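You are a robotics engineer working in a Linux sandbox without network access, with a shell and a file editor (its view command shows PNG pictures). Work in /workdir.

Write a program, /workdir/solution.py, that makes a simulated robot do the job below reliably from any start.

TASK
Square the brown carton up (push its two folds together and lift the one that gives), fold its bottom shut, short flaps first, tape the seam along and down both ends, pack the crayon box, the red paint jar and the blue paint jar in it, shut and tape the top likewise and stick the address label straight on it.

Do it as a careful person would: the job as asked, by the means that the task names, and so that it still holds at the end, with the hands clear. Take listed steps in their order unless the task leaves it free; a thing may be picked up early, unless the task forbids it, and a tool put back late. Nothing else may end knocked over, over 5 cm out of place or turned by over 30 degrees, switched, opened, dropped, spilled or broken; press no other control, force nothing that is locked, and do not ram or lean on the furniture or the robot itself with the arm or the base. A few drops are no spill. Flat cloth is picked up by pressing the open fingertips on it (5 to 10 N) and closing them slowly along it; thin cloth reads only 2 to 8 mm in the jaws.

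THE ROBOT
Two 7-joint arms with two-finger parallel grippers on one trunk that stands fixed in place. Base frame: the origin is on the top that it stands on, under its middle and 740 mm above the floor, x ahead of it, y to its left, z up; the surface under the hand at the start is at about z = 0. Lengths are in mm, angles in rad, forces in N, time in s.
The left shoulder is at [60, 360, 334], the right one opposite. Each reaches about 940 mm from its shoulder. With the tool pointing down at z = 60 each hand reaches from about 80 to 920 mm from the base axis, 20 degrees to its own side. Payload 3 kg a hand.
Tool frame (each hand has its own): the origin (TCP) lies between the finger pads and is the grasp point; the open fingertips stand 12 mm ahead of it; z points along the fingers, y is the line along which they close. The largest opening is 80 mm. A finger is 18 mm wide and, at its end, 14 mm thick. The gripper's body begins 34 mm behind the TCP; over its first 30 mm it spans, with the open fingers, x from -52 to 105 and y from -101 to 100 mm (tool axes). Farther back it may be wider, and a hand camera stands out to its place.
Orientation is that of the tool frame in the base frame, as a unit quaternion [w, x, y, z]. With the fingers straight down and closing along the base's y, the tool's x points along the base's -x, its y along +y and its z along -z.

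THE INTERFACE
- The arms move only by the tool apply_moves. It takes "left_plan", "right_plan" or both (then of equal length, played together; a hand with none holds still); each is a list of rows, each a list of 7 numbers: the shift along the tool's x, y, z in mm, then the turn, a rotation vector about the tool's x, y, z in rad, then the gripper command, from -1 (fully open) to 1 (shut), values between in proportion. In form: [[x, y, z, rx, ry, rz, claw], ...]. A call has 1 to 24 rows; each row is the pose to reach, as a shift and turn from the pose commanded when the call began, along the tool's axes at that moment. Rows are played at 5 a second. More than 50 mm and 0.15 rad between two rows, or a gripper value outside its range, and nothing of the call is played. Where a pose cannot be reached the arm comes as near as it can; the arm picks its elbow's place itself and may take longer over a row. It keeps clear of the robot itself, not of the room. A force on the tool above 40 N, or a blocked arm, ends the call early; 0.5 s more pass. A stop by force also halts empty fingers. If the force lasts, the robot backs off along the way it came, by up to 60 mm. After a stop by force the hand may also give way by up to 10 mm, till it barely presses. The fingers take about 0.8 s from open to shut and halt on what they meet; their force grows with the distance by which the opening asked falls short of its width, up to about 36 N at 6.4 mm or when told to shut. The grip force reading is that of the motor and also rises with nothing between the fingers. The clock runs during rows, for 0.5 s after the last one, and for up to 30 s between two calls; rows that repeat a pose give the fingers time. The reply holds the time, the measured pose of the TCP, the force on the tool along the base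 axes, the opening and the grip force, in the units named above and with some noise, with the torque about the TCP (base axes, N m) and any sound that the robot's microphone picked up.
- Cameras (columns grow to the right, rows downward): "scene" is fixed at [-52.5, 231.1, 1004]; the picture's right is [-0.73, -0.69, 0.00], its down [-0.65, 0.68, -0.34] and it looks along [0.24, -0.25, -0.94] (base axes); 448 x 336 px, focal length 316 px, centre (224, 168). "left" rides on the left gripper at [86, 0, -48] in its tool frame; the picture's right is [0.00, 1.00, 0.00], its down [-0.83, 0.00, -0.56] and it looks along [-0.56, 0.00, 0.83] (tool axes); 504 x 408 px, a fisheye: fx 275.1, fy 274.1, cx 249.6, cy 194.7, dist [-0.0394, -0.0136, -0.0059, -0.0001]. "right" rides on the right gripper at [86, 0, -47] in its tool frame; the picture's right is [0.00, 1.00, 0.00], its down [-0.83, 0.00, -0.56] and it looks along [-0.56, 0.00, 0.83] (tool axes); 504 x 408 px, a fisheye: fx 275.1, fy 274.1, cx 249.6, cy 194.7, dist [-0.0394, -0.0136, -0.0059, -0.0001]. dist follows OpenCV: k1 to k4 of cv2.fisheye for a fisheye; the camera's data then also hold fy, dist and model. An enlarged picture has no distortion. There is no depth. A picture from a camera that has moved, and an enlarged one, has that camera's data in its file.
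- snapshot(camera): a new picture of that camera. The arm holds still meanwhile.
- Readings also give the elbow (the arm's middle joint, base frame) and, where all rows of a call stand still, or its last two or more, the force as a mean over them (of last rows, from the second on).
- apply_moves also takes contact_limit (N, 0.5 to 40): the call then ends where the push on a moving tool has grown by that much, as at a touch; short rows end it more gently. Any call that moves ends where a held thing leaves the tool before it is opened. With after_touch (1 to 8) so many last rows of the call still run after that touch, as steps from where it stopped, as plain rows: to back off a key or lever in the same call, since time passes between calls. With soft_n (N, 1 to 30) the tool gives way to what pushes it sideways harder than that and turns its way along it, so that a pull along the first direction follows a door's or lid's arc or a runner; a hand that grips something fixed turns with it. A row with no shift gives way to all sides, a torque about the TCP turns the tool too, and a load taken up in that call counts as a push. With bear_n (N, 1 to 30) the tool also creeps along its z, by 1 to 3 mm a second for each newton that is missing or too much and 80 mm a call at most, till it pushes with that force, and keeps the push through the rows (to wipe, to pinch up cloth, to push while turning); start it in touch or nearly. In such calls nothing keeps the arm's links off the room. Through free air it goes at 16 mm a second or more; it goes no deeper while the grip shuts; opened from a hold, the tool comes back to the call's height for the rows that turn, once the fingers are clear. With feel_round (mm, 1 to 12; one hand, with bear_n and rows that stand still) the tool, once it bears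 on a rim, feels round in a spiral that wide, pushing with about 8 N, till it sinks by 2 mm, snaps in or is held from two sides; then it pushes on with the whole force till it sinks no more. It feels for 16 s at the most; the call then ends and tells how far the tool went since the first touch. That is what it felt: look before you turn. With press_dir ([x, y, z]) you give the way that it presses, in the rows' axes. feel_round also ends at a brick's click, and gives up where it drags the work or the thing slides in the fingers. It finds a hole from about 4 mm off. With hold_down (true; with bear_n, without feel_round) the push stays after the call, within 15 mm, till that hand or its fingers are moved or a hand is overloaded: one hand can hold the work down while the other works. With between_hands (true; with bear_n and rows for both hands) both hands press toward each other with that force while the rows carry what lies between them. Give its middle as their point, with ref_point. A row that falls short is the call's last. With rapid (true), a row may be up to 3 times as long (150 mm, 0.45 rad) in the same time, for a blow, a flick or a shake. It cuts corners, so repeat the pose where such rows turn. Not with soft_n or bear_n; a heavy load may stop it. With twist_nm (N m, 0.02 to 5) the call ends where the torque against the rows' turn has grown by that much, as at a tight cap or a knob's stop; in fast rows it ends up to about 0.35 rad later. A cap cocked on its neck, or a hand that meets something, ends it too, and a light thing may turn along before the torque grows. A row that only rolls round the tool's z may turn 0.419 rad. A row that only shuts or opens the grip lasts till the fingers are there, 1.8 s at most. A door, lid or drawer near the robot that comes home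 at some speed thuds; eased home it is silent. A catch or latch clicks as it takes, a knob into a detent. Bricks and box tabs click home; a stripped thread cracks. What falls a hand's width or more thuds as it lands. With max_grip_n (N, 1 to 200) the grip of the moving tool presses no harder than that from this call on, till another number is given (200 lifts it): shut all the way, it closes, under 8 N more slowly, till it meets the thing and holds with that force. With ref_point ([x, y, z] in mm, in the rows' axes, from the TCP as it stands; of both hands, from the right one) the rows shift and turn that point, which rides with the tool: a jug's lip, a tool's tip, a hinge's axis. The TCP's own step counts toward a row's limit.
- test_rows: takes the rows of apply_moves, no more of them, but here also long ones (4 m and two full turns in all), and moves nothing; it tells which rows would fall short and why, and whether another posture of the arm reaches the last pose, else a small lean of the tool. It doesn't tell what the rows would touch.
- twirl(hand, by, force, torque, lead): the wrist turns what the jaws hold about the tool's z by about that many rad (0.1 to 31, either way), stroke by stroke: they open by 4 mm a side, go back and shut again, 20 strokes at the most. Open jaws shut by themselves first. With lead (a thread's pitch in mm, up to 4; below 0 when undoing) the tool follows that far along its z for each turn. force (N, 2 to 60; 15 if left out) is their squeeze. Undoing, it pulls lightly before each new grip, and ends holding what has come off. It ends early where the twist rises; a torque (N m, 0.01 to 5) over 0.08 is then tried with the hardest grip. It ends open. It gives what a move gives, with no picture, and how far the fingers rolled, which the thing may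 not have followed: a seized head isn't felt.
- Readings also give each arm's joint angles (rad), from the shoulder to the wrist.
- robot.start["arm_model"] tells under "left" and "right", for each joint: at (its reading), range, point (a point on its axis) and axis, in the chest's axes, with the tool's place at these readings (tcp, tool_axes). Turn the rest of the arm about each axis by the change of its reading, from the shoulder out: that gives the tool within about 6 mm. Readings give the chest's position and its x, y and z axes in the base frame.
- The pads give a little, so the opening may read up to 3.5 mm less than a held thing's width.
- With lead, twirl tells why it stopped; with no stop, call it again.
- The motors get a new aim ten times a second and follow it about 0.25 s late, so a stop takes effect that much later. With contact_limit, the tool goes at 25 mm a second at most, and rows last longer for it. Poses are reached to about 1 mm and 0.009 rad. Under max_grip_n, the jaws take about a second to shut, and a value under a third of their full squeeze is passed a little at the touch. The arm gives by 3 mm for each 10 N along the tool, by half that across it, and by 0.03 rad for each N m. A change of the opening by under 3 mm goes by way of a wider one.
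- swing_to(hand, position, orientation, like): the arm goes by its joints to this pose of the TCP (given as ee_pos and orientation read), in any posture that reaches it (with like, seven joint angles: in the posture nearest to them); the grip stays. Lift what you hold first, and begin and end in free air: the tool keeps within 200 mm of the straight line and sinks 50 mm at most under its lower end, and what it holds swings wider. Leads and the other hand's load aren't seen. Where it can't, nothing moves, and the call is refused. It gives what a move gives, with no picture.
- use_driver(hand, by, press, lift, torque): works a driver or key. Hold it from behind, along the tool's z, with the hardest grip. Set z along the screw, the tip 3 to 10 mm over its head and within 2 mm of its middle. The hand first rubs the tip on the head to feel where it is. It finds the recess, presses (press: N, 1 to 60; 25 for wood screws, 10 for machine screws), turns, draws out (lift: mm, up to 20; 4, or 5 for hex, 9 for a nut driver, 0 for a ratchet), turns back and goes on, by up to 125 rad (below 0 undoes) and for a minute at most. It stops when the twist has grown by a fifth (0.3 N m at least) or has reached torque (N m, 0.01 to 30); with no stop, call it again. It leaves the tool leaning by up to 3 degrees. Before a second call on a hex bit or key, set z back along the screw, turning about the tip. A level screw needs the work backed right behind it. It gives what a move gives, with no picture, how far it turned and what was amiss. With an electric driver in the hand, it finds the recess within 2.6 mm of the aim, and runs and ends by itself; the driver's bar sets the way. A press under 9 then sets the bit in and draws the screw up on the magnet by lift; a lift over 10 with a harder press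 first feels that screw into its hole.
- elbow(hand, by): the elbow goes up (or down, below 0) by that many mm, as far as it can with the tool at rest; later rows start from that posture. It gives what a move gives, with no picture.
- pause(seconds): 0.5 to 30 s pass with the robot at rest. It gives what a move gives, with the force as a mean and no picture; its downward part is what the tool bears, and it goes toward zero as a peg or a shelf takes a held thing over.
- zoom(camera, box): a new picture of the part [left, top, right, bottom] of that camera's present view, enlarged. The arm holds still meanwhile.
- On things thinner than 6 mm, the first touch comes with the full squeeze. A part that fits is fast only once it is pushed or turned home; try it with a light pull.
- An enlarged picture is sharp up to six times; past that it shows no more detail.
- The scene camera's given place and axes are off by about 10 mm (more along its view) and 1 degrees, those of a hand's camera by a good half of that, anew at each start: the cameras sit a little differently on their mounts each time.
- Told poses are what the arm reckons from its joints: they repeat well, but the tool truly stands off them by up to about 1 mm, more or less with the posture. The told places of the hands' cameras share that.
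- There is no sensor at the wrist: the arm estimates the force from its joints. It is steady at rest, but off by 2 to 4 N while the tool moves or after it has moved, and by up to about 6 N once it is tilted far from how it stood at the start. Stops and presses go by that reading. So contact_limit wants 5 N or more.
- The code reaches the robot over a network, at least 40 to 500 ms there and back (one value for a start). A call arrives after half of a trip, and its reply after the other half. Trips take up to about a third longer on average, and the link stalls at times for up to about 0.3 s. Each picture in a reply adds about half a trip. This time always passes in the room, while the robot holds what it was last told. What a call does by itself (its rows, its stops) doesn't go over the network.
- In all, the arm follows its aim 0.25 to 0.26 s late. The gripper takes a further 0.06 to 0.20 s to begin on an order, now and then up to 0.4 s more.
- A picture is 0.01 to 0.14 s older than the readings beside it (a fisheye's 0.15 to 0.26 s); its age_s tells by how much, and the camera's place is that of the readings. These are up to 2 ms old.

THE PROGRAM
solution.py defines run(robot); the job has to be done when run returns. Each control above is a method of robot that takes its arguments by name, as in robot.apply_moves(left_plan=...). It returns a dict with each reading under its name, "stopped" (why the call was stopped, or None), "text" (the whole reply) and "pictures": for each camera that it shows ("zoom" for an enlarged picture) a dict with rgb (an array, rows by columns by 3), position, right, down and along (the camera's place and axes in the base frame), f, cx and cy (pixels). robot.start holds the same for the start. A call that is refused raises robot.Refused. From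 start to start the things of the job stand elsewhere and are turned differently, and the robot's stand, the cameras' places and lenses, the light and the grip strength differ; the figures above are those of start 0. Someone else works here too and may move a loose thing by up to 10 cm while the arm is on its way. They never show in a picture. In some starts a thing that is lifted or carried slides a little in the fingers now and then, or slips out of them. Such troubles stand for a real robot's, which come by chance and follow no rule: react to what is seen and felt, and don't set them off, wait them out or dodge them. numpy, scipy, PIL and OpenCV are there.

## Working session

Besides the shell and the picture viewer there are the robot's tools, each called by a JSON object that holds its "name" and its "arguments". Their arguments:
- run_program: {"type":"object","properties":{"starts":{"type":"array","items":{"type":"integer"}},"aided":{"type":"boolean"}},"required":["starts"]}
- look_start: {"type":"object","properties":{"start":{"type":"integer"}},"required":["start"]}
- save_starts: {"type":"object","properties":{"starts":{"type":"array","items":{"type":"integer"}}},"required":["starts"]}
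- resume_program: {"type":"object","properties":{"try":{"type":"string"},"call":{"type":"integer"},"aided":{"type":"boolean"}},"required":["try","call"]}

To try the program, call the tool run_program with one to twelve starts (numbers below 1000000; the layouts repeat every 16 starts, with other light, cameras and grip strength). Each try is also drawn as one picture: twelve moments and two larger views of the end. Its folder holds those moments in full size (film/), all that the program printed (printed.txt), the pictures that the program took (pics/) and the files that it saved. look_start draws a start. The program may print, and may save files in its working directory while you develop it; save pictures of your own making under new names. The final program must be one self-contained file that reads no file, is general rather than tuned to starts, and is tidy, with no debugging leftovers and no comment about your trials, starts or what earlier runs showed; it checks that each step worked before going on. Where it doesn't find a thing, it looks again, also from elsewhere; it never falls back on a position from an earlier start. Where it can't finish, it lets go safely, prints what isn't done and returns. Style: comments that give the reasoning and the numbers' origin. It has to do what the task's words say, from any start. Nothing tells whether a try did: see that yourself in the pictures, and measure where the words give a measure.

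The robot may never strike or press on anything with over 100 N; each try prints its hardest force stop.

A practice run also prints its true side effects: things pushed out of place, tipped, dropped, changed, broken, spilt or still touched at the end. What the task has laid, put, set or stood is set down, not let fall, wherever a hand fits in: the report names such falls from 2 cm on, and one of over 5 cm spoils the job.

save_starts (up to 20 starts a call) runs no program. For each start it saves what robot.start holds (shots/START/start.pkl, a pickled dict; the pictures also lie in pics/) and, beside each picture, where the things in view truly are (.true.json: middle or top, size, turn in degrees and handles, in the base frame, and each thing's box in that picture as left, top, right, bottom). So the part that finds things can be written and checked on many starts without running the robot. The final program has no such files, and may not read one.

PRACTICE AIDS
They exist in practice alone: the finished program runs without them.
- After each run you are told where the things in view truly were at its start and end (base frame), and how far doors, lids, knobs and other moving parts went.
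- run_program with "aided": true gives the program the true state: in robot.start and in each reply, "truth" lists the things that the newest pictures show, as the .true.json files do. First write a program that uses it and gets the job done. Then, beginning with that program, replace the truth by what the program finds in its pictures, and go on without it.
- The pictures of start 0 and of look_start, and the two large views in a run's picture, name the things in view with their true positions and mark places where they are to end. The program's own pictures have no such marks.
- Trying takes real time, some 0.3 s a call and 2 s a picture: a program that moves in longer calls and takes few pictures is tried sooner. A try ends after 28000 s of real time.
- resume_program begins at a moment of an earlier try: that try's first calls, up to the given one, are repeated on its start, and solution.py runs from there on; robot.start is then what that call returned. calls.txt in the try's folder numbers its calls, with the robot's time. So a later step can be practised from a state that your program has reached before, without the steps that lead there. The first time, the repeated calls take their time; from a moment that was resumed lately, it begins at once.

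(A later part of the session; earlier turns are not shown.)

```bash
cd /workdir && wc src/*.py && cat lg.py && cat t/full.py && cat rs.py && cat build.py
```

```text
   230   1021   7423 src/a_geom.py
   118    892   6068 src/b_kin.py
    20     57    919 src/base0.py
   373   2418  19803 src/c_motion.py
   206   1506  11018 src/d_view.py
   128    988   7679 src/dev.py
    93    680   4497 src/e_things.py
   120    724   6118 src/f_eyes.py
   355   2707  20535 src/g_carton.py
   212   1466  11348 src/h_tape.py
   299   1885  15955 src/i_job.py
  2154  14344 111363 total
import sys,re,glob
# lg.py RUNPREFIX [level]: compact log; level 0 = only oddities
lv=int(sys.argv[2]) if len(sys.argv)>2 else 0
lo,hi=(int(sys.argv[3]),int(sys.argv[4])) if len(sys.argv)>4 else (0,9999)
for d in sorted(glob.glob(f'runs/{sys.argv[1]}' + ('' if 'start' in sys.argv[1] else '*'))):
    print('==',d); prev=None; step=''; n=0
    for l in open(d+'/log.txt').read().splitlines():
        if l.startswith('  ') and lv<2: continue
        m=re.match(r'\s*#(\d+) (.*)',l)
        if m: n=int(m[1])
        if not lo<=n<=hi or 'head pan' in l or 'hardest press' in l or 'TEXT taken' in l: continue
        b=m[2] if m else l
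        if b.startswith('STEP'):
            step=b.split()[1]
            if not lv: continue
        if not lv:
            if b.startswith('spot'):
                sup=float(re.search(r'sup (\S+)',b)[1]); e=re.search(r'ERR \[(\S+) (\S+)\] (\S+)',b); mv=float(re.search(r'moved (\S+)',b)[1])
                if sup>0.68 and (mv<12 or step in '0 1 18'.split()) and (not e or abs(float(e[1]))+abs(float(e[2]))<4.5 and (abs(float(e[3]))<2.5 or 'jar' in b)): continue
            elif re.match(r'calibrated|take|table|edges|span|squeeze|holding|press|rolled|held|tape (left|right|-?1)|hub 0.[789]|lie|walls|overfold|sound .True True True True True|TEXT heard: (rip|snap)|STATE|fold.*None|item at',b) and not 'thud' in b: continue
            elif b.startswith('rows') and b.endswith('touch') : continue
            elif b.startswith('swing') and b.endswith('None') and float(b.split()[-2])<0.35: continue
            elif b.startswith('place') and b.endswith(' 6'): continue
            elif b.startswith('choices') and re.search(r'\((\d+) ',b): continue
        b=re.sub(r' (\w+ [BT]=-?0\b|\w+ wall=(89|90|91))','',b); b=b.replace(' tilt 0','').replace('stopped in ','')
        if b!=prev: print(f'{n} s{step}',b[:230 if 'CRASH' not in b else 600])
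        prev=b
_run = run
def run(robot):
    try: _run(Spy(robot)); log('DONE')
    except Exception: log('CRASH', traceback.format_exc()[-900:]); raise
import sys,re,base64,zlib,os
# rs.py RUN_startN FIRST LAST [extra.py]: dev build that resumes at a step; prints the call to resume at
run,first,last=sys.argv[1],int(sys.argv[2]),int(sys.argv[3])
b=base64.b64encode(zlib.compress(open(f'runs/{run}/step{first}.pkl','rb').read())).decode()
extra=open(sys.argv[4]).read() if len(sys.argv)>4 else ''
open('t/res.py','w').write(f"import base64,zlib\n{extra}\ndef run(robot):\n    dev_dump('x',0)\n    dev_run(robot,{first},{last},zlib.decompress(base64.b64decode('{b}')))\n")
os.system('python3 build.py t/res.py')
print('call',re.search(rf'#(\d+) STEP {first} ',open(f'runs/{run}/log.txt').read())[1])
import sys,glob,re
# build.py test.py  -> dev solution ; build.py final -> tidy solution
parts=[open(f).read() for f in sorted(glob.glob('/workdir/src/[a-z]_*.py'))]
body=''.join(parts)
if sys.argv[1]=='final':
    body=''.join(l for l in body.splitlines(True) if '#DEV' not in l).rstrip()+'\n'
    open('/workdir/solution.py','w').write(body)
else:
    dev=open('/workdir/src/dev.py').read()
    open('/workdir/lib.py','w').write(body+dev)
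    open('/workdir/solution.py','w').write(body+dev+''.join(open(f).read() for f in sys.argv[1:]))
compile(open('/workdir/solution.py').read(),'solution.py','exec')
```

```bash
cd /workdir && cat src/a_geom.py src/c_motion.py
```

```text
import collections
import contextlib
import copy
import itertools

import cv2
import numpy as np
from scipy.linalg import eigvalsh
from scipy.spatial.transform import Rotation

X, Y, Z = np.eye(3)
DEG = np.pi / 180
OTHER = {"left": "right", "right": "left"}


class Failed(Exception):
    """A step that could not be done; its text says which and why."""


# ------------------------------------------------------------------ geometry
# Poses are 4x4 matrices in the base frame, lengths mm, angles rad.

def vec(*v):
    return np.array(v, float)


def unit(v):
    v = np.asarray(v, float)
    return v / np.linalg.norm(v, axis=-1, keepdims=True)


def norm(v):
    return np.linalg.norm(v, axis=-1)


def level(angle):
    return vec(np.cos(angle), np.sin(angle), 0)


def wrap(a, period=2 * np.pi):
    return (a + period / 2) % period - period / 2


def turn(axis, angle):
    return Rotation.from_rotvec(np.asarray(axis, float) * angle).as_matrix()


def rotvec(R):
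    return Rotation.from_matrix(R).as_rotvec()


def pose(p=(0, 0, 0), R=None):
    T = np.eye(4)
    T[:3, 3] = p
    if R is not None:
        T[:3, :3] = R
    return T


def flat_pose(x, y, yaw, z=0.0):
    return pose((x, y, z), turn(Z, yaw))


def yaw_of(T):
    return np.arctan2(T[1, 0], T[0, 0])


def inv(T):
    return pose(-T[:3, :3].T @ T[:3, 3], T[:3, :3].T)


def at(T, p):
    """The point(s) p of frame T, in the base frame."""
    return np.asarray(p, float) @ T[:3, :3].T + T[:3, 3]


def moved(T, d):
    return pose(T[:3, 3] + d, T[:3, :3])


def about(point, axis, angle):
    """The rigid turn about a line."""
    R = turn(axis, angle)
    return pose(point - R @ point, R)


def axes(z, x=None, y=None):
    """Right-handed axes with this z, and x (or y) as near to the given one as it can be."""
    z = unit(z)
    if x is None:
        x = np.cross(y, z)
    y = unit(np.cross(z, x))
    return np.column_stack([np.cross(y, z), y, z])


def placed(R, local, world):
    """The pose with axes R whose point `local` lies at `world`."""
    return pose(np.asarray(world, float) - R @ np.asarray(local, float), R)


def between(A, B, s):
    w = rotvec(B[:3, :3] @ A[:3, :3].T)
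    return pose(A[:3, 3] + s * (B[:3, 3] - A[:3, 3]), turn(w, s) @ A[:3, :3])


def gap(A, B):
    """Distance and angle between two poses."""
    return norm(A[:3, 3] - B[:3, 3]), norm(rotvec(A[:3, :3].T @ B[:3, :3]))


def steps_between(A, B, mm, rad):
    d, a = gap(A, B)
    return max(1, int(np.ceil(max(d / mm, a / rad) - 1e-6)))


def densify(poses, mm, rad):
    out = [poses[0]]
    for A, B in zip(poses, poses[1:]):
        n = steps_between(A, B, mm, rad)
        out += [between(A, B, k / n) for k in range(1, n + 1)]
    return out


# Each shape tells its distance from points, and how far rays go before they enter it.

def first_hit(near, far):
    """Where rays enter the overlap of the spans (last axis) in which they are inside a shape."""
    near, far = near.max(-1), far.min(-1)
    return np.where((near < far) & (near > 0), near, np.inf)


class Block:
    """A box, given by its bounds in frame T."""

    def __init__(self, low, high, T=np.eye(4)):
        low, high = vec(*low), vec(*high)
        self.R, self.centre, self.half = T[:3, :3], at(T, (low + high) / 2), (high - low) / 2

    def distance(self, p):
        d = np.abs((p - self.centre) @ self.R) - self.half
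        return norm(np.maximum(d, 0)) + np.minimum(d.max(-1), 0)

    def entry(self, origin, rays):
        way = rays @ self.R + 1e-12
        middle, half = (self.centre - origin) @ self.R / way, self.half / np.abs(way)
        return first_hit(middle - half, middle + half)

    def edges(self, spacing):
        """Points along the edges, each with its edge's direction."""
        for axis, a, b in itertools.product(range(3), (-1, 1), (-1, 1)):
            n = int(2 * self.half[axis] / spacing)
            for k in range(n):
                corner = np.roll([(2 * k + 1) / n - 1, a, b], axis) * self.half
                yield self.centre + self.R @ corner, self.R[:, axis]


class Post:
    """An upright cylinder."""

    def __init__(self, xy, radius, foot, top):
        self.xy, self.radius = vec(*xy[:2]), radius
        self.middle, self.half = (top + foot) / 2, (top - foot) / 2

    def distance(self, p):
        d = np.stack([norm(p[..., :2] - self.xy) - self.radius,
                      np.abs(p[..., 2] - self.middle) - self.half], -1)
        return norm(np.maximum(d, 0)) + np.minimum(d.max(-1), 0)

    def entry(self, origin, rays):
        to_axis, level, steep = self.xy - origin[:2], norm(rays[..., :2]) + 1e-12, rays[..., 2] + 1e-12
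        nearest = rays[..., :2] @ to_axis / level
        chord = np.sqrt(np.maximum(self.radius ** 2 - to_axis @ to_axis + nearest ** 2, 0))
        middle = np.stack([nearest / level, (self.middle - origin[2]) / steep], -1)
        half = np.stack([chord / level, self.half / np.abs(steep)], -1)
        return first_hit(middle - half, middle + half)

    def edges(self, spacing):
        for end, a in itertools.product((-1, 1), np.arange(0, 2 * np.pi, min(spacing / self.radius, 0.3))):
            out = vec(np.cos(a), np.sin(a), 0)
            yield vec(*self.xy, self.middle + end * self.half) + self.radius * out, np.cross(Z, out)


class Balls:
    """A set of spheres, as which an arm is drawn."""

    def __init__(self, centres, radii):
        self.centres, self.radii = centres, radii

    def distance(self, p):
        d2 = (p ** 2).sum(-1)[..., None] - 2 * p @ self.centres.T + (self.centres ** 2).sum(-1)
        return (np.sqrt(np.maximum(d2, 0)) - self.radii).min(-1)

    def entry(self, origin, rays):
        nearest = rays @ (self.centres - origin).T
        chord = np.sqrt(np.maximum(self.radii ** 2 - norm(self.centres - origin) ** 2 + nearest ** 2, 0))
        return first_hit((nearest - chord)[..., None], (nearest + chord)[..., None]).min(-1)


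class Thing:
    """Shapes that stand together at the pose T (None while it is unknown). The thing is found
    by the outline of its `marked` shapes; the `plain` ones only take room. `tints` lists the tints
    that all marked shapes may have, or holds such a list for each. It counts as found where the
    share `enough` of its outline is seen."""

    def __init__(self, name, tints, marked, plain=(), T=None, enough=0.6):
        self.name, self.tints, self.marked, self.plain = name, tints, list(marked), list(plain)
        self.T, self.enough = T, enough

    def distance(self, p):
        own = at(inv(self.T), p)
        return np.min([shape.distance(own) for shape in self.marked + self.plain], 0)

    def entry(self, origin, rays, shapes=None):
        origin, rays = at(inv(self.T), origin), rays @ self.T[:3, :3]
        shapes = self.marked + self.plain if shapes is None else shapes
        return np.min([shape.entry(origin, rays) for shape in shapes], 0, initial=np.inf)

    def edges(self, spacing):
        """Points along the marked shapes' edges, the edges' directions and the shapes' numbers."""
        points, ways, owners = zip(*[(*edge, k) for k, shape in enumerate(self.marked) for edge in shape.edges(spacing)])
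        return at(self.T, points), ways @ self.T[:3, :3].T, np.array(owners)

    def middle(self):
        points = self.edges(15)[0]
        return (points.min(0) + points.max(0)) / 2

    def size(self):
        return np.ptp(self.edges(15)[0], axis=0).max()


HAND_BALLS = hand_balls()
NO_LOAD = np.zeros((0, 4))
TIP = 12.4      # from the TCP to the fingertips
Way = collections.namedtuple("Way", "track margin merit number")


class Arm:
    """What is known of one arm: its latest readings and the pose and opening last ordered."""

    def __init__(self, name, start):
        chest = pose(start["chest position"], np.array(start["chest axes"]).T)
        self.name, self.chain = name, Chain(start["arm_model"][name], chest)
        self.read(start)
        self.aim, self.opening = self.T.copy(), min(self.width, 80.0)
        self.held, self.held_at = None, None    # a thing, and the tool's pose in that thing's frame
        self.load = NO_LOAD                     # the same thing as spheres in the tool frame

    def read(self, reply):
        def get(key):
            return np.array(reply[f"{self.name}_{key}"], float)
        self.T = pose(get("ee_pos"), Rotation.from_quat(np.roll(get("orientation"), -1)).as_matrix())
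        self.q, self.force, self.moment = get("joint angles"), get("ft_force"), get("moment")
        self.width = float(get("grip_width"))

    def on_tool(self, opening=None, fingers=True, load=None):
        """Spheres that ride on the tool. A finger is 14 mm thick at its end and 26 at its root."""
        half = (self.opening if opening is None else opening) / 2
        tips = [(0, s * (half + y), z, r) for s in (-1, 1)
                for y, z, r in ((7, 3, 10), (10, -12, 11), (17, -27, 13))]
        return np.vstack([HAND_BALLS] + [tips] * fingers + [self.load if load is None else load])

    def as_obstacle(self, track=None):
        """The room that the arm takes now, or all along a track of postures."""
        centres, radii = self.chain.balls(self.q if track is None else track, self.on_tool(self.width))
        return Balls(centres.reshape(-1, 3), np.tile(radii, len(centres)))


def poses_of(path):
    return [step[0] if isinstance(step, tuple) else step for step in path]


class Motion:
    """Moves both arms among the known obstacles."""

    def __init__(self, robot):
        self.robot = robot
        self.arm = {hand: Arm(hand, robot.start) for hand in OTHER}
        self.heard = []
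        self.random = np.random.default_rng(0)
        self.things, self.unseen, self.fallen = [], [], None
        # Where the arms may not go: the wall behind the table, the wall to its right, the shelf
        # over it, and the unseen room above and behind the robot.
        far = 3000
        self.room = [Block((735, -far, 0), (far, far, far)), Block((-far, -far, 0), (far, -1070, far)),
                     Block((450, -far, 712), (far, far, far)), Block((-far, -far, 980), (far, far, far)),
                     Block((-far, -far, 0), (-400, far, far))]
        # The robot's own fixed parts: the camera mast (it leans back by 1 in 4), its foot and
        # bracket, and the arms' feet with the room that the robot keeps round them.
        heights = np.arange(100, 1150, 35.0)
        mast = np.column_stack([np.maximum(25 - heights / 4, -165), 0 * heights, heights])
        self.frame = [Balls(mast, np.where(heights > 850, 100.0, 24.0)), Post((0, 0), 50, 0, 90),
                      Block((-150, -32, 75), (72, 32, 112))]
        for arm in self.arm.values():
            foot = arm.chain.shoulder * (1, 1, 0)
            self.frame += [Post(foot, 92, 0, 240), Block((-155, -95, 0), (-35, 95, 90), pose(foot))]

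    # -------------------------------------------------------------- planning

    def clearance(self, hand, Q, skip=(), extra=(), other=True, **tool):
        """Least distance (mm) of each posture from the table, the robot and the things."""
        arm = self.arm[hand]
        P, r = arm.chain.balls(Q, arm.on_tool(**tool))
        near_shoulder, beyond_elbow = 8, 17     # counts of Chain's spheres, from the foot out
        own = norm(P[:, beyond_elbow:, None] - P[:, None, :near_shoulder])
        least = (own - r[beyond_elbow:, None] - r[:near_shoulder]).min((1, 2))
        P, r = P[:, near_shoulder - 2:], r[near_shoulder - 2:]
        shapes = self.frame + self.room + self.unseen + list(extra) + [self.arm[OTHER[hand]].as_obstacle()] * other
        shapes += [thing for thing in self.things if thing not in skip]
        free = P[..., 2]
        for shape in shapes:
            free = np.minimum(free, shape.distance(P))
        return np.minimum(least, (free - r).min(1))

    def ways_along(self, hand, path, **how):
        """Ways for the arm to follow a path of tool poses: their joint tracks, margins and merits.
        A margin is the least clearance in mm, and no more than 100 mm for each radian left to a
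        joint's stop. Tracks of low agility have little merit: the real arm strays from them."""
        arm = self.arm[hand]
        chain = arm.chain
        seeds = np.vstack([arm.q, self.random.uniform(chain.low, chain.high, (100, 7))])
        tracks = chain.all_postures(path[0], seeds)[:, None]
        for T in densify(path, 30, 0.15)[1:]:
            if len(tracks):
                Q, error = chain.solve(tracks[:, -1], T, 5)
                smooth = (error < 0.5) & (np.abs(Q - tracks[:, -1]).max(1) < 0.55)
                tracks = np.concatenate([tracks, Q[:, None]], 1)[smooth]
        if not len(tracks):
            return []
        Q, shape = tracks.reshape(-1, 7), tracks.shape[:2]
        play = np.minimum(tracks - chain.low, chain.high - tracks).min((1, 2))
        margin = np.minimum(self.clearance(hand, Q, **how).reshape(shape).min(1), 100 * play)
        ease = np.minimum(margin, np.minimum(chain.agility(Q).reshape(shape).min(1) / 3, 25))
        merit = ease + 15 * np.minimum(play, 0.5) - 2 * norm(tracks[:, 0] - arm.q) - 2 * np.abs(tracks[:, :, 2]).mean(1)
        return zip(tracks, margin, merit)

    def track(self, hand, path):
        """The postures that the arm will pass when it follows a path from where it is."""
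        arm = self.arm[hand]
        track = [arm.q]
        for T in densify([arm.aim] + path, 40, 0.2)[1:]:
            track.append(arm.chain.solve(track[-1], T, 8)[0][0])
        return np.array(track)

    def swept(self, hand, path):
        return self.arm[hand].as_obstacle(self.track(hand, path))

    def route(self, hand, goal):
        """Postures from the present one to the goal with free straight ways between them: directly,
        else with the tool raised at both ends, else by two random trees grown toward each other."""
        arm = self.arm[hand]
        ends = np.array([arm.q, goal])
        at_ends = self.clearance(hand, ends)

        def reach(a, b):
            """How much of the way from a to b is free: by 25 mm, or less close to a tight end."""
            s = np.linspace(0, 1, 2 + int(np.abs(b - a).max() / 0.04))
            Q = a + s[:, None] * (b - a)
            needed = np.minimum(25, (at_ends - 2 + 15 * norm(Q[:, None] - ends)).min(1))
            blocked = np.flatnonzero(self.clearance(hand, Q) < needed)
            return s[max(blocked[0] - 2, 0)] if len(blocked) else 1.0

        def grow(tree, target, stride):
            branch = min(tree, key=lambda b: norm(b[-1] - target))
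            step = (target - branch[-1]) * min(1, stride / (norm(target - branch[-1]) + 1e-9))
            part = reach(branch[-1], branch[-1] + step)
            if part > 0:
                tree.append(branch + [branch[-1] + part * step])
            return part

        def raised(q, height):
            T = arm.chain.tool_pose(q)
            for z in np.arange(T[2, 3], height, 40):
                q = arm.chain.solve(q, moved(T, Z * (z + 40 - T[2, 3])), 6)[0][0]
            return np.clip(q, arm.chain.low + 0.15, arm.chain.high - 0.15)

        def shortened(way):
            for _ in range(4):
                way = [a + s * (b - a) for a, b in zip(way, way[1:]) for s in (0, 0.5)] + way[-1:]
                short, i = [way[0]], 0
                while i < len(way) - 1:
                    i = next(j for j in range(len(way) - 1, i, -1) if j == i + 1 or reach(way[i], way[j]) == 1)
                    short.append(way[i])
                way = short[::-1]
            return way

        if reach(*ends) == 1:
            return list(ends)
        for height in (200, 280, 360, 440):
            way = [ends[0], raised(ends[0], height), raised(ends[1], height), ends[1]]
            if all(reach(a, b) == 1 for a, b in zip(way, way[1:])):
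                return shortened(way)
        trees = [[[ends[0]]], [[ends[1]]]]
        for k in range(1500):
            mine, theirs = trees[k % 2], trees[1 - k % 2]
            middle = ends[0] + self.random.uniform() * (ends[1] - ends[0])
            sample = middle + self.random.normal(0, min(0.3 + k / 200, 1.5), 7)
            sample = np.clip(sample, arm.chain.low + 0.1, arm.chain.high - 0.1)
            if grow(mine, sample, 0.9) > 0 and grow(theirs, mine[-1][-1], np.inf) == 1:
                return shortened(trees[0][-1] + trees[1][-1][-2::-1])
        return None

    # -------------------------------------------------------------- moving

    def note(self, reply):
        """Take in a reply; gives why the robot stopped, or None."""
        self.clock = reply["t"]  #DEV
        for arm in self.arm.values():
            arm.read(reply)
        for line in reply["text"].splitlines():
            if line.startswith("heard:"):
                self.heard += line[6:].replace(",", " ").split()
        return reply["stopped"]

    def check_hold(self, stopped):
        """If a held thing has slipped out, expect it under the hand, to be looked for there.
        The robot also reports a loss when a thing only shifts, so the jaws must be empty as well."""
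        for hand, arm in self.arm.items():
            if arm.held and stopped and f"({hand} hand): the held thing left" in stopped:
                self.rest(1)
                log("lost?", arm.width)  #DEV
                if arm.width < 0.1:
                    T, self.fallen = arm.T @ inv(arm.held_at), arm.held
                    self.let_go(hand, 80, flat_pose(*T[:2, 3], yaw_of(T), arm.held.T[2, 3]))
                    raise Failed(f"the {self.fallen.name} slipped out of the fingers")

    def swing(self, hand, q, T=None):
        """Go to a posture by the joints, in pieces short enough that swing_to takes them straight."""
        arm = self.arm[hand]
        first = arm.q
        n = max(1, int(np.ceil(np.abs((q - first) * (1, 1, 1, 1, 0.7, 0.7, 0.3)).max() / 0.7)))
        for k in range(1, n + 1):
            like = first + (q - first) * k / n
            goal = T if k == n and T is not None else arm.chain.tool_pose(like)
            turned = np.roll(Rotation.from_matrix(goal[:3, :3]).as_quat(), 1)
            try:
                stopped = self.note(self.robot.swing_to(hand=hand, position=goal[:3, 3].tolist(),
                                                        orientation=turned.tolist(), like=like.tolist()))
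            except self.robot.Refused as why:
                log("refused", hand, like, why)  #DEV
                return False
            arm.aim = arm.T.copy() if stopped else goal
            log("swing", hand, arm.T[:3, 3], "q", arm.q, "off", np.abs(arm.q - like).max(), stopped, level=1 if stopped or np.abs(arm.q - like).max() > 0.15 else 2)  #DEV
            self.check_hold(stopped)
            # Where two joints lie in line they can share a turn in another way, which does no harm.
            same_shape = norm(arm.chain.elbow(arm.q) - arm.chain.elbow(like)) < 30
            if stopped or np.abs(arm.q - like).max() > (1.0 if same_shape else 0.35):
                return False
        return True

    def go_to(self, hand, q, T=None):
        """Go to a posture round the obstacles; tells whether the arm got there."""
        way = self.route(hand, q)
        return bool(way) and all(self.swing(hand, p) for p in way[1:-1]) and self.swing(hand, q, T)

    def choices(self, hand, paths, least=0.0, **how):
        """Ways to follow one of several paths that do the same work, best first."""
        ways = [Way(*way, number) for number, path in enumerate(paths)
                for way in self.ways_along(hand, poses_of(path), **how)]
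        ways.sort(key=lambda way: -way.merit)
        log("choices", hand, len(ways), ways and (round(max(ways, key=lambda w: w.merit).margin), dev_why(self, hand, max(ways, key=lambda w: w.merit).track, **how)), level=2 if any(w.margin > least + 5 for w in ways) else 1)  #DEV
        return [way for way in ways if way.margin > least]

    def travel(self, hand, *paths, **how):
        """Bring the hand through free air to the first pose of one of the paths, in a posture
        from which the rest of it can be followed, and give that path's number."""
        for attempt in range(8):
            ways = self.choices(hand, paths, **how)
            if not ways:
                break
            way = ways[attempt // 2 * 3 % len(ways)]
            if self.go_to(hand, way.track[0], poses_of(paths[way.number])[0]):
                return way.number
        raise Failed(f"the {hand} hand found no way to {np.round(poses_of(paths[0])[0][:3, 3])}")

    def apart(self, left, right):
        """Least distance between the arms while they run along two tracks in step."""
        balls = []
        for arm, track in zip(self.arm.values(), (left, right)):
            steps = np.linspace(0, len(track) - 1, 9).round().astype(int)
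            balls.append(arm.chain.balls(track[steps], arm.on_tool()))
        (A, a), (B, b) = balls
        return (norm(A[:, :, None] - B[:, None]) - a[:, None] - b).min()

    def travel_both(self, paths, **how):
        """Like travel, for work that the hands do together; `paths` holds each hand's choices."""
        for attempt in range(6):
            ways = [self.choices(hand, paths[hand], other=False, **how)[attempt // 3 * 2:][:10] for hand in OTHER]
            pairs = [(self.apart(a.track, b.track), a, b) for a, b in itertools.product(*ways)]
            pairs = [p for p in pairs if p[0] > 0]
            if not pairs:
                continue
            chosen = dict(zip(OTHER, max(pairs, key=lambda p: min(p[0], 30) + p[1].merit + p[2].merit)[1:]))
            # The hand whose place is the freer of the other arm goes first.
            room = {"left": self.apart(chosen["left"].track[:1], self.arm["right"].q[None]),
                    "right": self.apart(self.arm["left"].q[None], chosen["right"].track[:1])}
            order = sorted(OTHER, key=room.get, reverse=True)
            if room[order[0]] < 25:
                self.park(order[1])
            if all(self.go_to(h, chosen[h].track[0], poses_of(paths[h][chosen[h].number])[0]) for h in order):
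                return {hand: way.number for hand, way in chosen.items()}
        raise Failed("the hands found no way to their work")

    def park(self, hand):
        """Hold the hand high in front of its own shoulder, out of the other's way."""
        side = 1 if hand == "left" else -1
        self.travel(hand, [pose((400, 480 * side, 400), axes(-Z, x=-X))])

    def follow(self, speed=150.0, spin=0.7, dwell=0, left=None, right=None, **options):
        """Lead the tools along their paths, in step with each other, at `speed` mm/s and `spin`
        rad/s at most. A path holds poses, or pairs of a pose and the jaws' opening. Gives why
        the robot stopped, or None."""
        paths = {}
        for h, path in (("left", left), ("right", right)):
            if path is not None:
                paths[h] = [(self.arm[h].aim, self.arm[h].opening)]
                for step in path:
                    paths[h].append(step if isinstance(step, tuple) else (step, paths[h][-1][1]))
        rows = {h: [] for h in paths}
        for i in range(1, min(map(len, paths.values()))):
            n = max(steps_between(p[i - 1][0], p[i][0], speed / 5, spin / 5) for p in paths.values())
            for h, p in paths.items():
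                (A, a), (B, b) = p[i - 1], p[i]
                rows[h] += [(between(A, B, k / n), a + (b - a) * k / n) for k in range(1, n + 1)]
        rows = {h: r + r[-1:] * dwell for h, r in rows.items()}
        for first in range(0, min(map(len, rows.values())), 24):
            plans = {}
            for h in rows:
                arm = self.arm[h]
                steps = [(inv(arm.aim) @ T, opening) for T, opening in rows[h][first:first + 24]]
                plans[h + "_plan"] = [[*S[:3, 3].tolist(), *rotvec(S[:3, :3]).tolist(),
                                       float(np.clip(1 - opening / 40, -1, 1))] for S, opening in steps]
                arm.aim, arm.opening = rows[h][first + len(steps) - 1]
            stopped = self.note(self.robot.apply_moves(**plans, **options))
            for h in rows:
                arm = self.arm[h]
                log("rows", h, "t", self.clock, arm.T[:3, 3], "err", arm.T[:3, 3] - arm.aim[:3, 3], gap(arm.T, arm.aim)[1], "F", arm.force, "w", arm.width, "q", arm.q, stopped, level=1 if stopped else 2)  #DEV
                off, askew = gap(arm.T, arm.aim)
                if not stopped and "bear_n" not in options and (off > 14 or askew > 0.12):
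                    stopped = "the arm fell short"
                if stopped or "bear_n" in options:
                    arm.aim = arm.T.copy()
            if stopped:
                self.check_hold(stopped)
                return stopped
        return None

    def move(self, hand, *path, **options):
        """Follow a path with one hand; a stop is a failure."""
        self.move_both(**{hand: path}, **options)

    def move_both(self, **options):
        stopped = self.follow(**options)
        if stopped:
            raise Failed(f"a move was stopped ({stopped})")

    def shift(self, hand, d, **options):
        self.move(hand, moved(self.arm[hand].aim, d), **options)

    def touch(self, hand, d, speed=15):
        """Shift by d, but only till the tool meets something; tells whether it did."""
        return bool(self.follow(**{hand: [moved(self.arm[hand].aim, d)]}, speed=speed, contact_limit=5))

    def grip(self, hand, opening, **options):
        """Set the jaws' opening in mm; gives the opening that they came to."""
        arm = self.arm[hand]
        if opening != arm.opening or options:
            arm.opening = float(opening)
            self.follow(**{hand: [arm.aim]}, **options)
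        return arm.width

    def take(self, hand, thing, width, load=NO_LOAD):
        """Shut the jaws on a thing of this width; the pads give, so it may read up to 3.5 mm less."""
        arm = self.arm[hand]
        self.grip(hand, 0)
        log("take", thing.name, arm.width)  #DEV
        if MOCK: arm.width = width  #DEV
        if not max(width - 3.5, width / 3) < arm.width < width + 2:
            self.grip(hand, min(width + 24, 80))
            raise Failed(f"the jaws missed the {thing.name}")
        arm.held, arm.held_at, arm.load = thing, inv(thing.T) @ arm.aim, load
        self.things.remove(thing)

    def let_go(self, hand, opening, T):
        """Open the jaws, and expect what they held at the pose T."""
        arm = self.arm[hand]
        arm.held.T = T
        self.things.append(arm.held)
        arm.held, arm.load = None, NO_LOAD
        self.grip(hand, opening)

    def rest(self, seconds=0.5):
        self.note(self.robot.pause(seconds=seconds))

    def rise(self, hand):
        """Lift the hand out of its work: straight up, as far as the arm has room."""
        arm = self.arm[hand]
        track = self.track(hand, [moved(arm.aim, Z * z) for z in range(20, 101, 20)])
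        room = self.clearance(hand, track, skip=self.things)
        free = np.cumprod(room[1:] > min(room[0] - 3, 10)).sum()
        if free and arm.aim[2, 3] < 280:
            self.follow(**{hand: [moved(arm.aim, Z * 20 * free)]}, speed=80)
```

```bash
cd /workdir && cat src/e_things.py src/f_eyes.py
```

```text
# ------------------------------------------------------------------ the things of the job
# Their sizes were measured in pictures. A tint weighs the logarithms of red, green and blue;
# with weights that sum to 0, shadows and wood grain drop out, and as only its step across an
# outline counts, so does a colour cast. Each is divided by about half of that step.

BROWN = vec(1, -0.6, -0.4) / 0.07
ORANGE = vec(1, 0, -1) / 0.3
RED = vec(1, -1.5, 0.5) / 0.3
BLUE = vec(-1, 0, 1) / 0.5
YELLOW = vec(-0.5, 1.5, -1) / 0.35
WHITE = vec(-1, 0, 1) / 0.15
BRIGHT = vec(0, 0, 1) / 0.3
BLACK = vec(-1, 0, 0) / 0.5
# Card in a glare is no browner than the table, only redder; against its own inside it differs in light.
CARD = [BROWN, 6 * RED, 0.7 * BRIGHT, -0.7 * BRIGHT]

HALF_LONG, HALF_WIDE, FLAP = 104.0, 74.0, 71.0      # the carton outside, and a flap's length
HINGE = {"short": vec(102, 0, 44), "long": vec(72, 0, 48)}      # from the middle of the walls
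SHUT, ON_FLAPS = 50.0, 119.0        # from there to a shut end, and to the tips of open flaps
BOARD_TOP = 6.0
HUB, ROLLER = vec(37, 8), vec(141.5, -50.5, 28)     # the middles of the tape gun's roll and roller
LEAFLET_FACE = pose((0, -96.5, 0), turn(X, -29.3 * DEG))


class Carton(Thing):
    """Its frame lies on the table under its middle, x along the long walls. Its shape is told by
    quarters:     by how many quarter turns about x the end that is being worked on is off upright;
    walls:        the angle between the walls, which hinge at their inner faces (200 by 140 mm);
    short, long:  the angles of that end's flaps, in degrees from open (0) toward shut (90);
    lower:        the same for the flaps of the other end."""

    def __init__(self, **shape):
        super().__init__("carton", CARD, [])
        self.shape = {"quarters": 0, "walls": 90, "short": 0, "long": 0, "lower": 0}
        self.reshape(**shape)

    def reshape(self, **changes):
        self.shape = shape = {**self.shape, **changes}
        across = 70 * level(shape["walls"] * DEG)
        self.height = across[1] + 4 if shape["quarters"] else SHUT if shape["lower"] else ON_FLAPS
        middle = pose(Z * self.height, turn(X, shape["quarters"] * np.pi / 2))
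        walls = (("short", 70, flat_pose(100, 0, (shape["walls"] - 90) * DEG)),
                 ("long", 100, flat_pose(*across[:2], np.pi / 2)))
        self.marked = []
        for (kind, half, wall), side in itertools.product(walls, (0, np.pi)):
            sheet, up = middle @ flat_pose(0, 0, side) @ wall @ pose(2 * X), HINGE[kind][2]
            self.marked.append(Block((-2, -half, -up), (2, half, up), sheet))
            for end, angle in ((np.pi, shape["lower"]), (0, shape[kind])):
                flap = sheet @ pose(R=turn(X, end)) @ pose(Z * up, turn(Y, -angle * DEG))
                self.marked.append(Block((-2, 2 - half, 0), (2, half - 2, FLAP), flap))

    def variant(self, **changes):
        other = copy.copy(self)
        other.reshape(**changes)
        return other


def leaflet():
    """A sheet that leans back (toward y) on two fins."""
    return Thing("leaflet", [WHITE], [Block((-210, 0, 0), (210, 1.5, 304), LEAFLET_FACE)],
                 [Block((-185, -30, 0), (185, 0, 210), pose((0, 96, 0), turn(X, 26 * DEG)))])


def tape_gun():
    """Lying on its side, x toward its nose; the handle and the roll's hub are red. The roller is
    black, and hardly shows where it lies over a dark mark."""
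    return Thing("tape gun", [[RED], [RED], [BLACK]],
                 [Block((-153.5, -27, 15), (-25, -7.5, 44)), Post(HUB, 37, 53.5, 54.5), Post(ROLLER, 11.5, 52, 53)],
                 [Post(HUB, 54, 0, 53), Post(ROLLER, 16, 0, 51), Block((60, -55, 0), (135, 0, 51))], enough=0.42)


def label():
    """x runs from the end that is pinched to the other."""
    return Thing("label", [BRIGHT], [Block((-45, -31, -0.3), (45, 31, 0.3))])


FEEDER = Block((-21, -58, -75), (93, 58, -1))       # under the label, which overhangs it by 24 mm


def goods_board():
    return Thing("goods board", [BROWN], [Block((-85, -80, 0), (85, 80, BOARD_TOP))])


def crayon_box():
    """Nothing else is yellow, and in the dark of the carton only some of its edges show."""
    return Thing("crayon box", [YELLOW], [Block((-26, -47.5, 0), (26, 47.5, 22))], enough=0.4)


def jar(name, tint):
    """Lid and paint have the same tint, but the paint shows only dimly through the glass."""
    return Thing(name, [tint], [Post((0, 0), 24, 31, 40)], [Post((0, 0), 22, 0, 28)])


# ------------------------------------------------------------------ looking

def down(heading, lean=0.0):
    """Axes of a tool that points down, its camera toward the heading and its back leaning that way."""
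    return turn(Z, heading) @ turn(Y, lean) @ axes(-Z, x=X)


class Eyes(Motion):
    """Finds things with the hand cameras. The scene camera is left aside: it is too coarse for
    this work, and the arms hide much from it."""

    def __init__(self, robot):
        super().__init__(robot)
        self.mount = {h: inv(self.arm[h].T) @ View(robot.start["pictures"][h]).told for h in OTHER}
        self.fix = {h: np.eye(4) for h in OTHER}

    def view(self, hand):
        picture = self.robot.snapshot(camera=hand)["pictures"][hand]
        palm = Block((-22, -101, -96), (22, 101, -29), self.arm[hand].T)
        return View(picture, self.fix[hand], self.frame + [arm.as_obstacle() for arm in self.arm.values()] + [palm])

    def look(self, hand, eye, target, turns=range(0, 360, 45)):
        """A view of a point from a place, the picture's right toward any of `turns` (degrees);
        given as a list, which is empty if the camera can't get there."""
        cameras = [pose(eye, axes(vec(*target) - eye, x=level(a * DEG))) for a in turns]
        try:
            self.travel(hand, *[[T @ inv(self.mount[hand])] for T in cameras], least=15)
        except Failed:
            log("no look", hand, vec(*eye))  #DEV
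            return []
        self.rest()     # pictures are older than the readings, so the arm must have come to rest
        return [self.view(hand)]

    def calibrate(self, hand, stations):
        """Learn how the hand's camera sits from views of the table; gives these views."""
        views = [view for eye, target, a in stations for view in self.look(hand, eye, target, [a])]
        if MOCK: return views  #DEV
        middle = np.mean([target for _, target, _ in stations], 0)
        points = grid(pose(middle), np.arange(-250, 300.0), np.arange(-300, 300.0))
        shown = {view: view.sees(points[::5, ::5]).repeat(5, 0).repeat(5, 1) for view in views}
        matches = [(a, b, *table_matches(a, b, points, shown[a], shown[b]))
                   for a, b in itertools.combinations(views, 2)]
        self.fix[hand], agreeing = mount_error(matches, self.random)
        log("calibrated", hand, self.fix[hand][:3, 3], rotvec(self.fix[hand][:3, :3]) / DEG, agreeing, [len(m[2]) for m in matches])  #DEV
        for view in views:
            view.T = view.told @ self.fix[hand]
        return views

    def others(self, thing):
        return [other for other in self.things if other is not thing]

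    def spot(self, thing, views, reach, spin):
        """Look for a thing within `reach` mm and `spin` degrees of its pose, and update that."""
        spin *= DEG * any(isinstance(shape, Block) for shape in thing.marked)    # round things don't turn
        if MOCK: views = []  #DEV
        T, support = fit(thing, views, self.others(thing), reach, spin)
        T, support = dev_spot(self, thing, views, reach, spin, T, support)  #DEV
        if support >= thing.enough:
            thing.T = T
        return support >= thing.enough

    def search(self, thing, hands, reach=200, spin=90):
        """Look for a thing from one side after another."""
        middle, views = thing.middle(), []
        for bearing, hand in itertools.product((150, 210, 90, 270, 0), hands):
            eye = vec(*middle[:2], 330 + middle[2] / 2) + 130 * level(bearing * DEG)
            eye[0] = np.clip(eye[0], 260, 520)      # where the hands have room
            if self.arm[OTHER[hand]].as_obstacle().distance(eye) < 200:
                self.park(OTHER[hand])
            new = self.look(hand, eye, middle)
            views = views[-1:] + new
            if new and self.spot(thing, views, reach, spin):
                return
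        raise Failed(f"the {thing.name} was not found")

    def find(self, thing, hands=tuple(OTHER)):
        """Update a thing's pose; tells whether the hands could stay where they were for that."""
        views = [self.view(hand) for hand in hands]
        if self.spot(thing, views, 16, 6) or self.spot(thing, views, 130, 45):
            return True
        self.search(thing, hands)
        return False

    def approach(self, thing, paths, **how):
        """Bring one hand or both to the start of their work on a thing. paths(T) gives each hand's
        choice of paths for the thing at T. The thing may be moved while the arms are on their way,
        so it is looked at on arrival. Gives each hand's path, fitted to what was seen."""
        how.setdefault("skip", [thing])
        for _ in range(5):
            planned, choices = thing.T, paths(thing.T)
            if len(choices) == 2:
                chosen = self.travel_both(choices, **how)
            else:
                chosen = {hand: self.travel(hand, *choices[hand], **how) for hand in choices}
            stayed = self.find(thing, list(chosen))
            off, askew = gap(planned, thing.T)
            if stayed and off < 12 and askew < 5 * DEG:
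                return {hand: paths(thing.T)[hand][number] for hand, number in chosen.items()}
        raise Failed(f"the {thing.name} was never where the hands came to it")

    def reach_for(self, thing, hand, paths, **how):
        return self.approach(thing, lambda T: {hand: paths(T)}, **how)[hand]

    def insist(self, action, *arguments, tries=4):
        """Repeat an action that fails. Each action begins from whatever state it finds."""
        for tries_left in reversed(range(tries)):
            try:
                if self.fallen:
                    self.find(self.fallen)
                    self.fallen = None
                return action(*arguments)
            except Failed as why:
                log("FAILED", why, " > ".join(f.name for f in traceback.extract_tb(sys.exc_info()[2])[1:]))  #DEV
                if not tries_left:
                    raise
                print(f"Trying again, as {why}.")
                for hand in ("right", "left"):
                    self.rise(hand)
```

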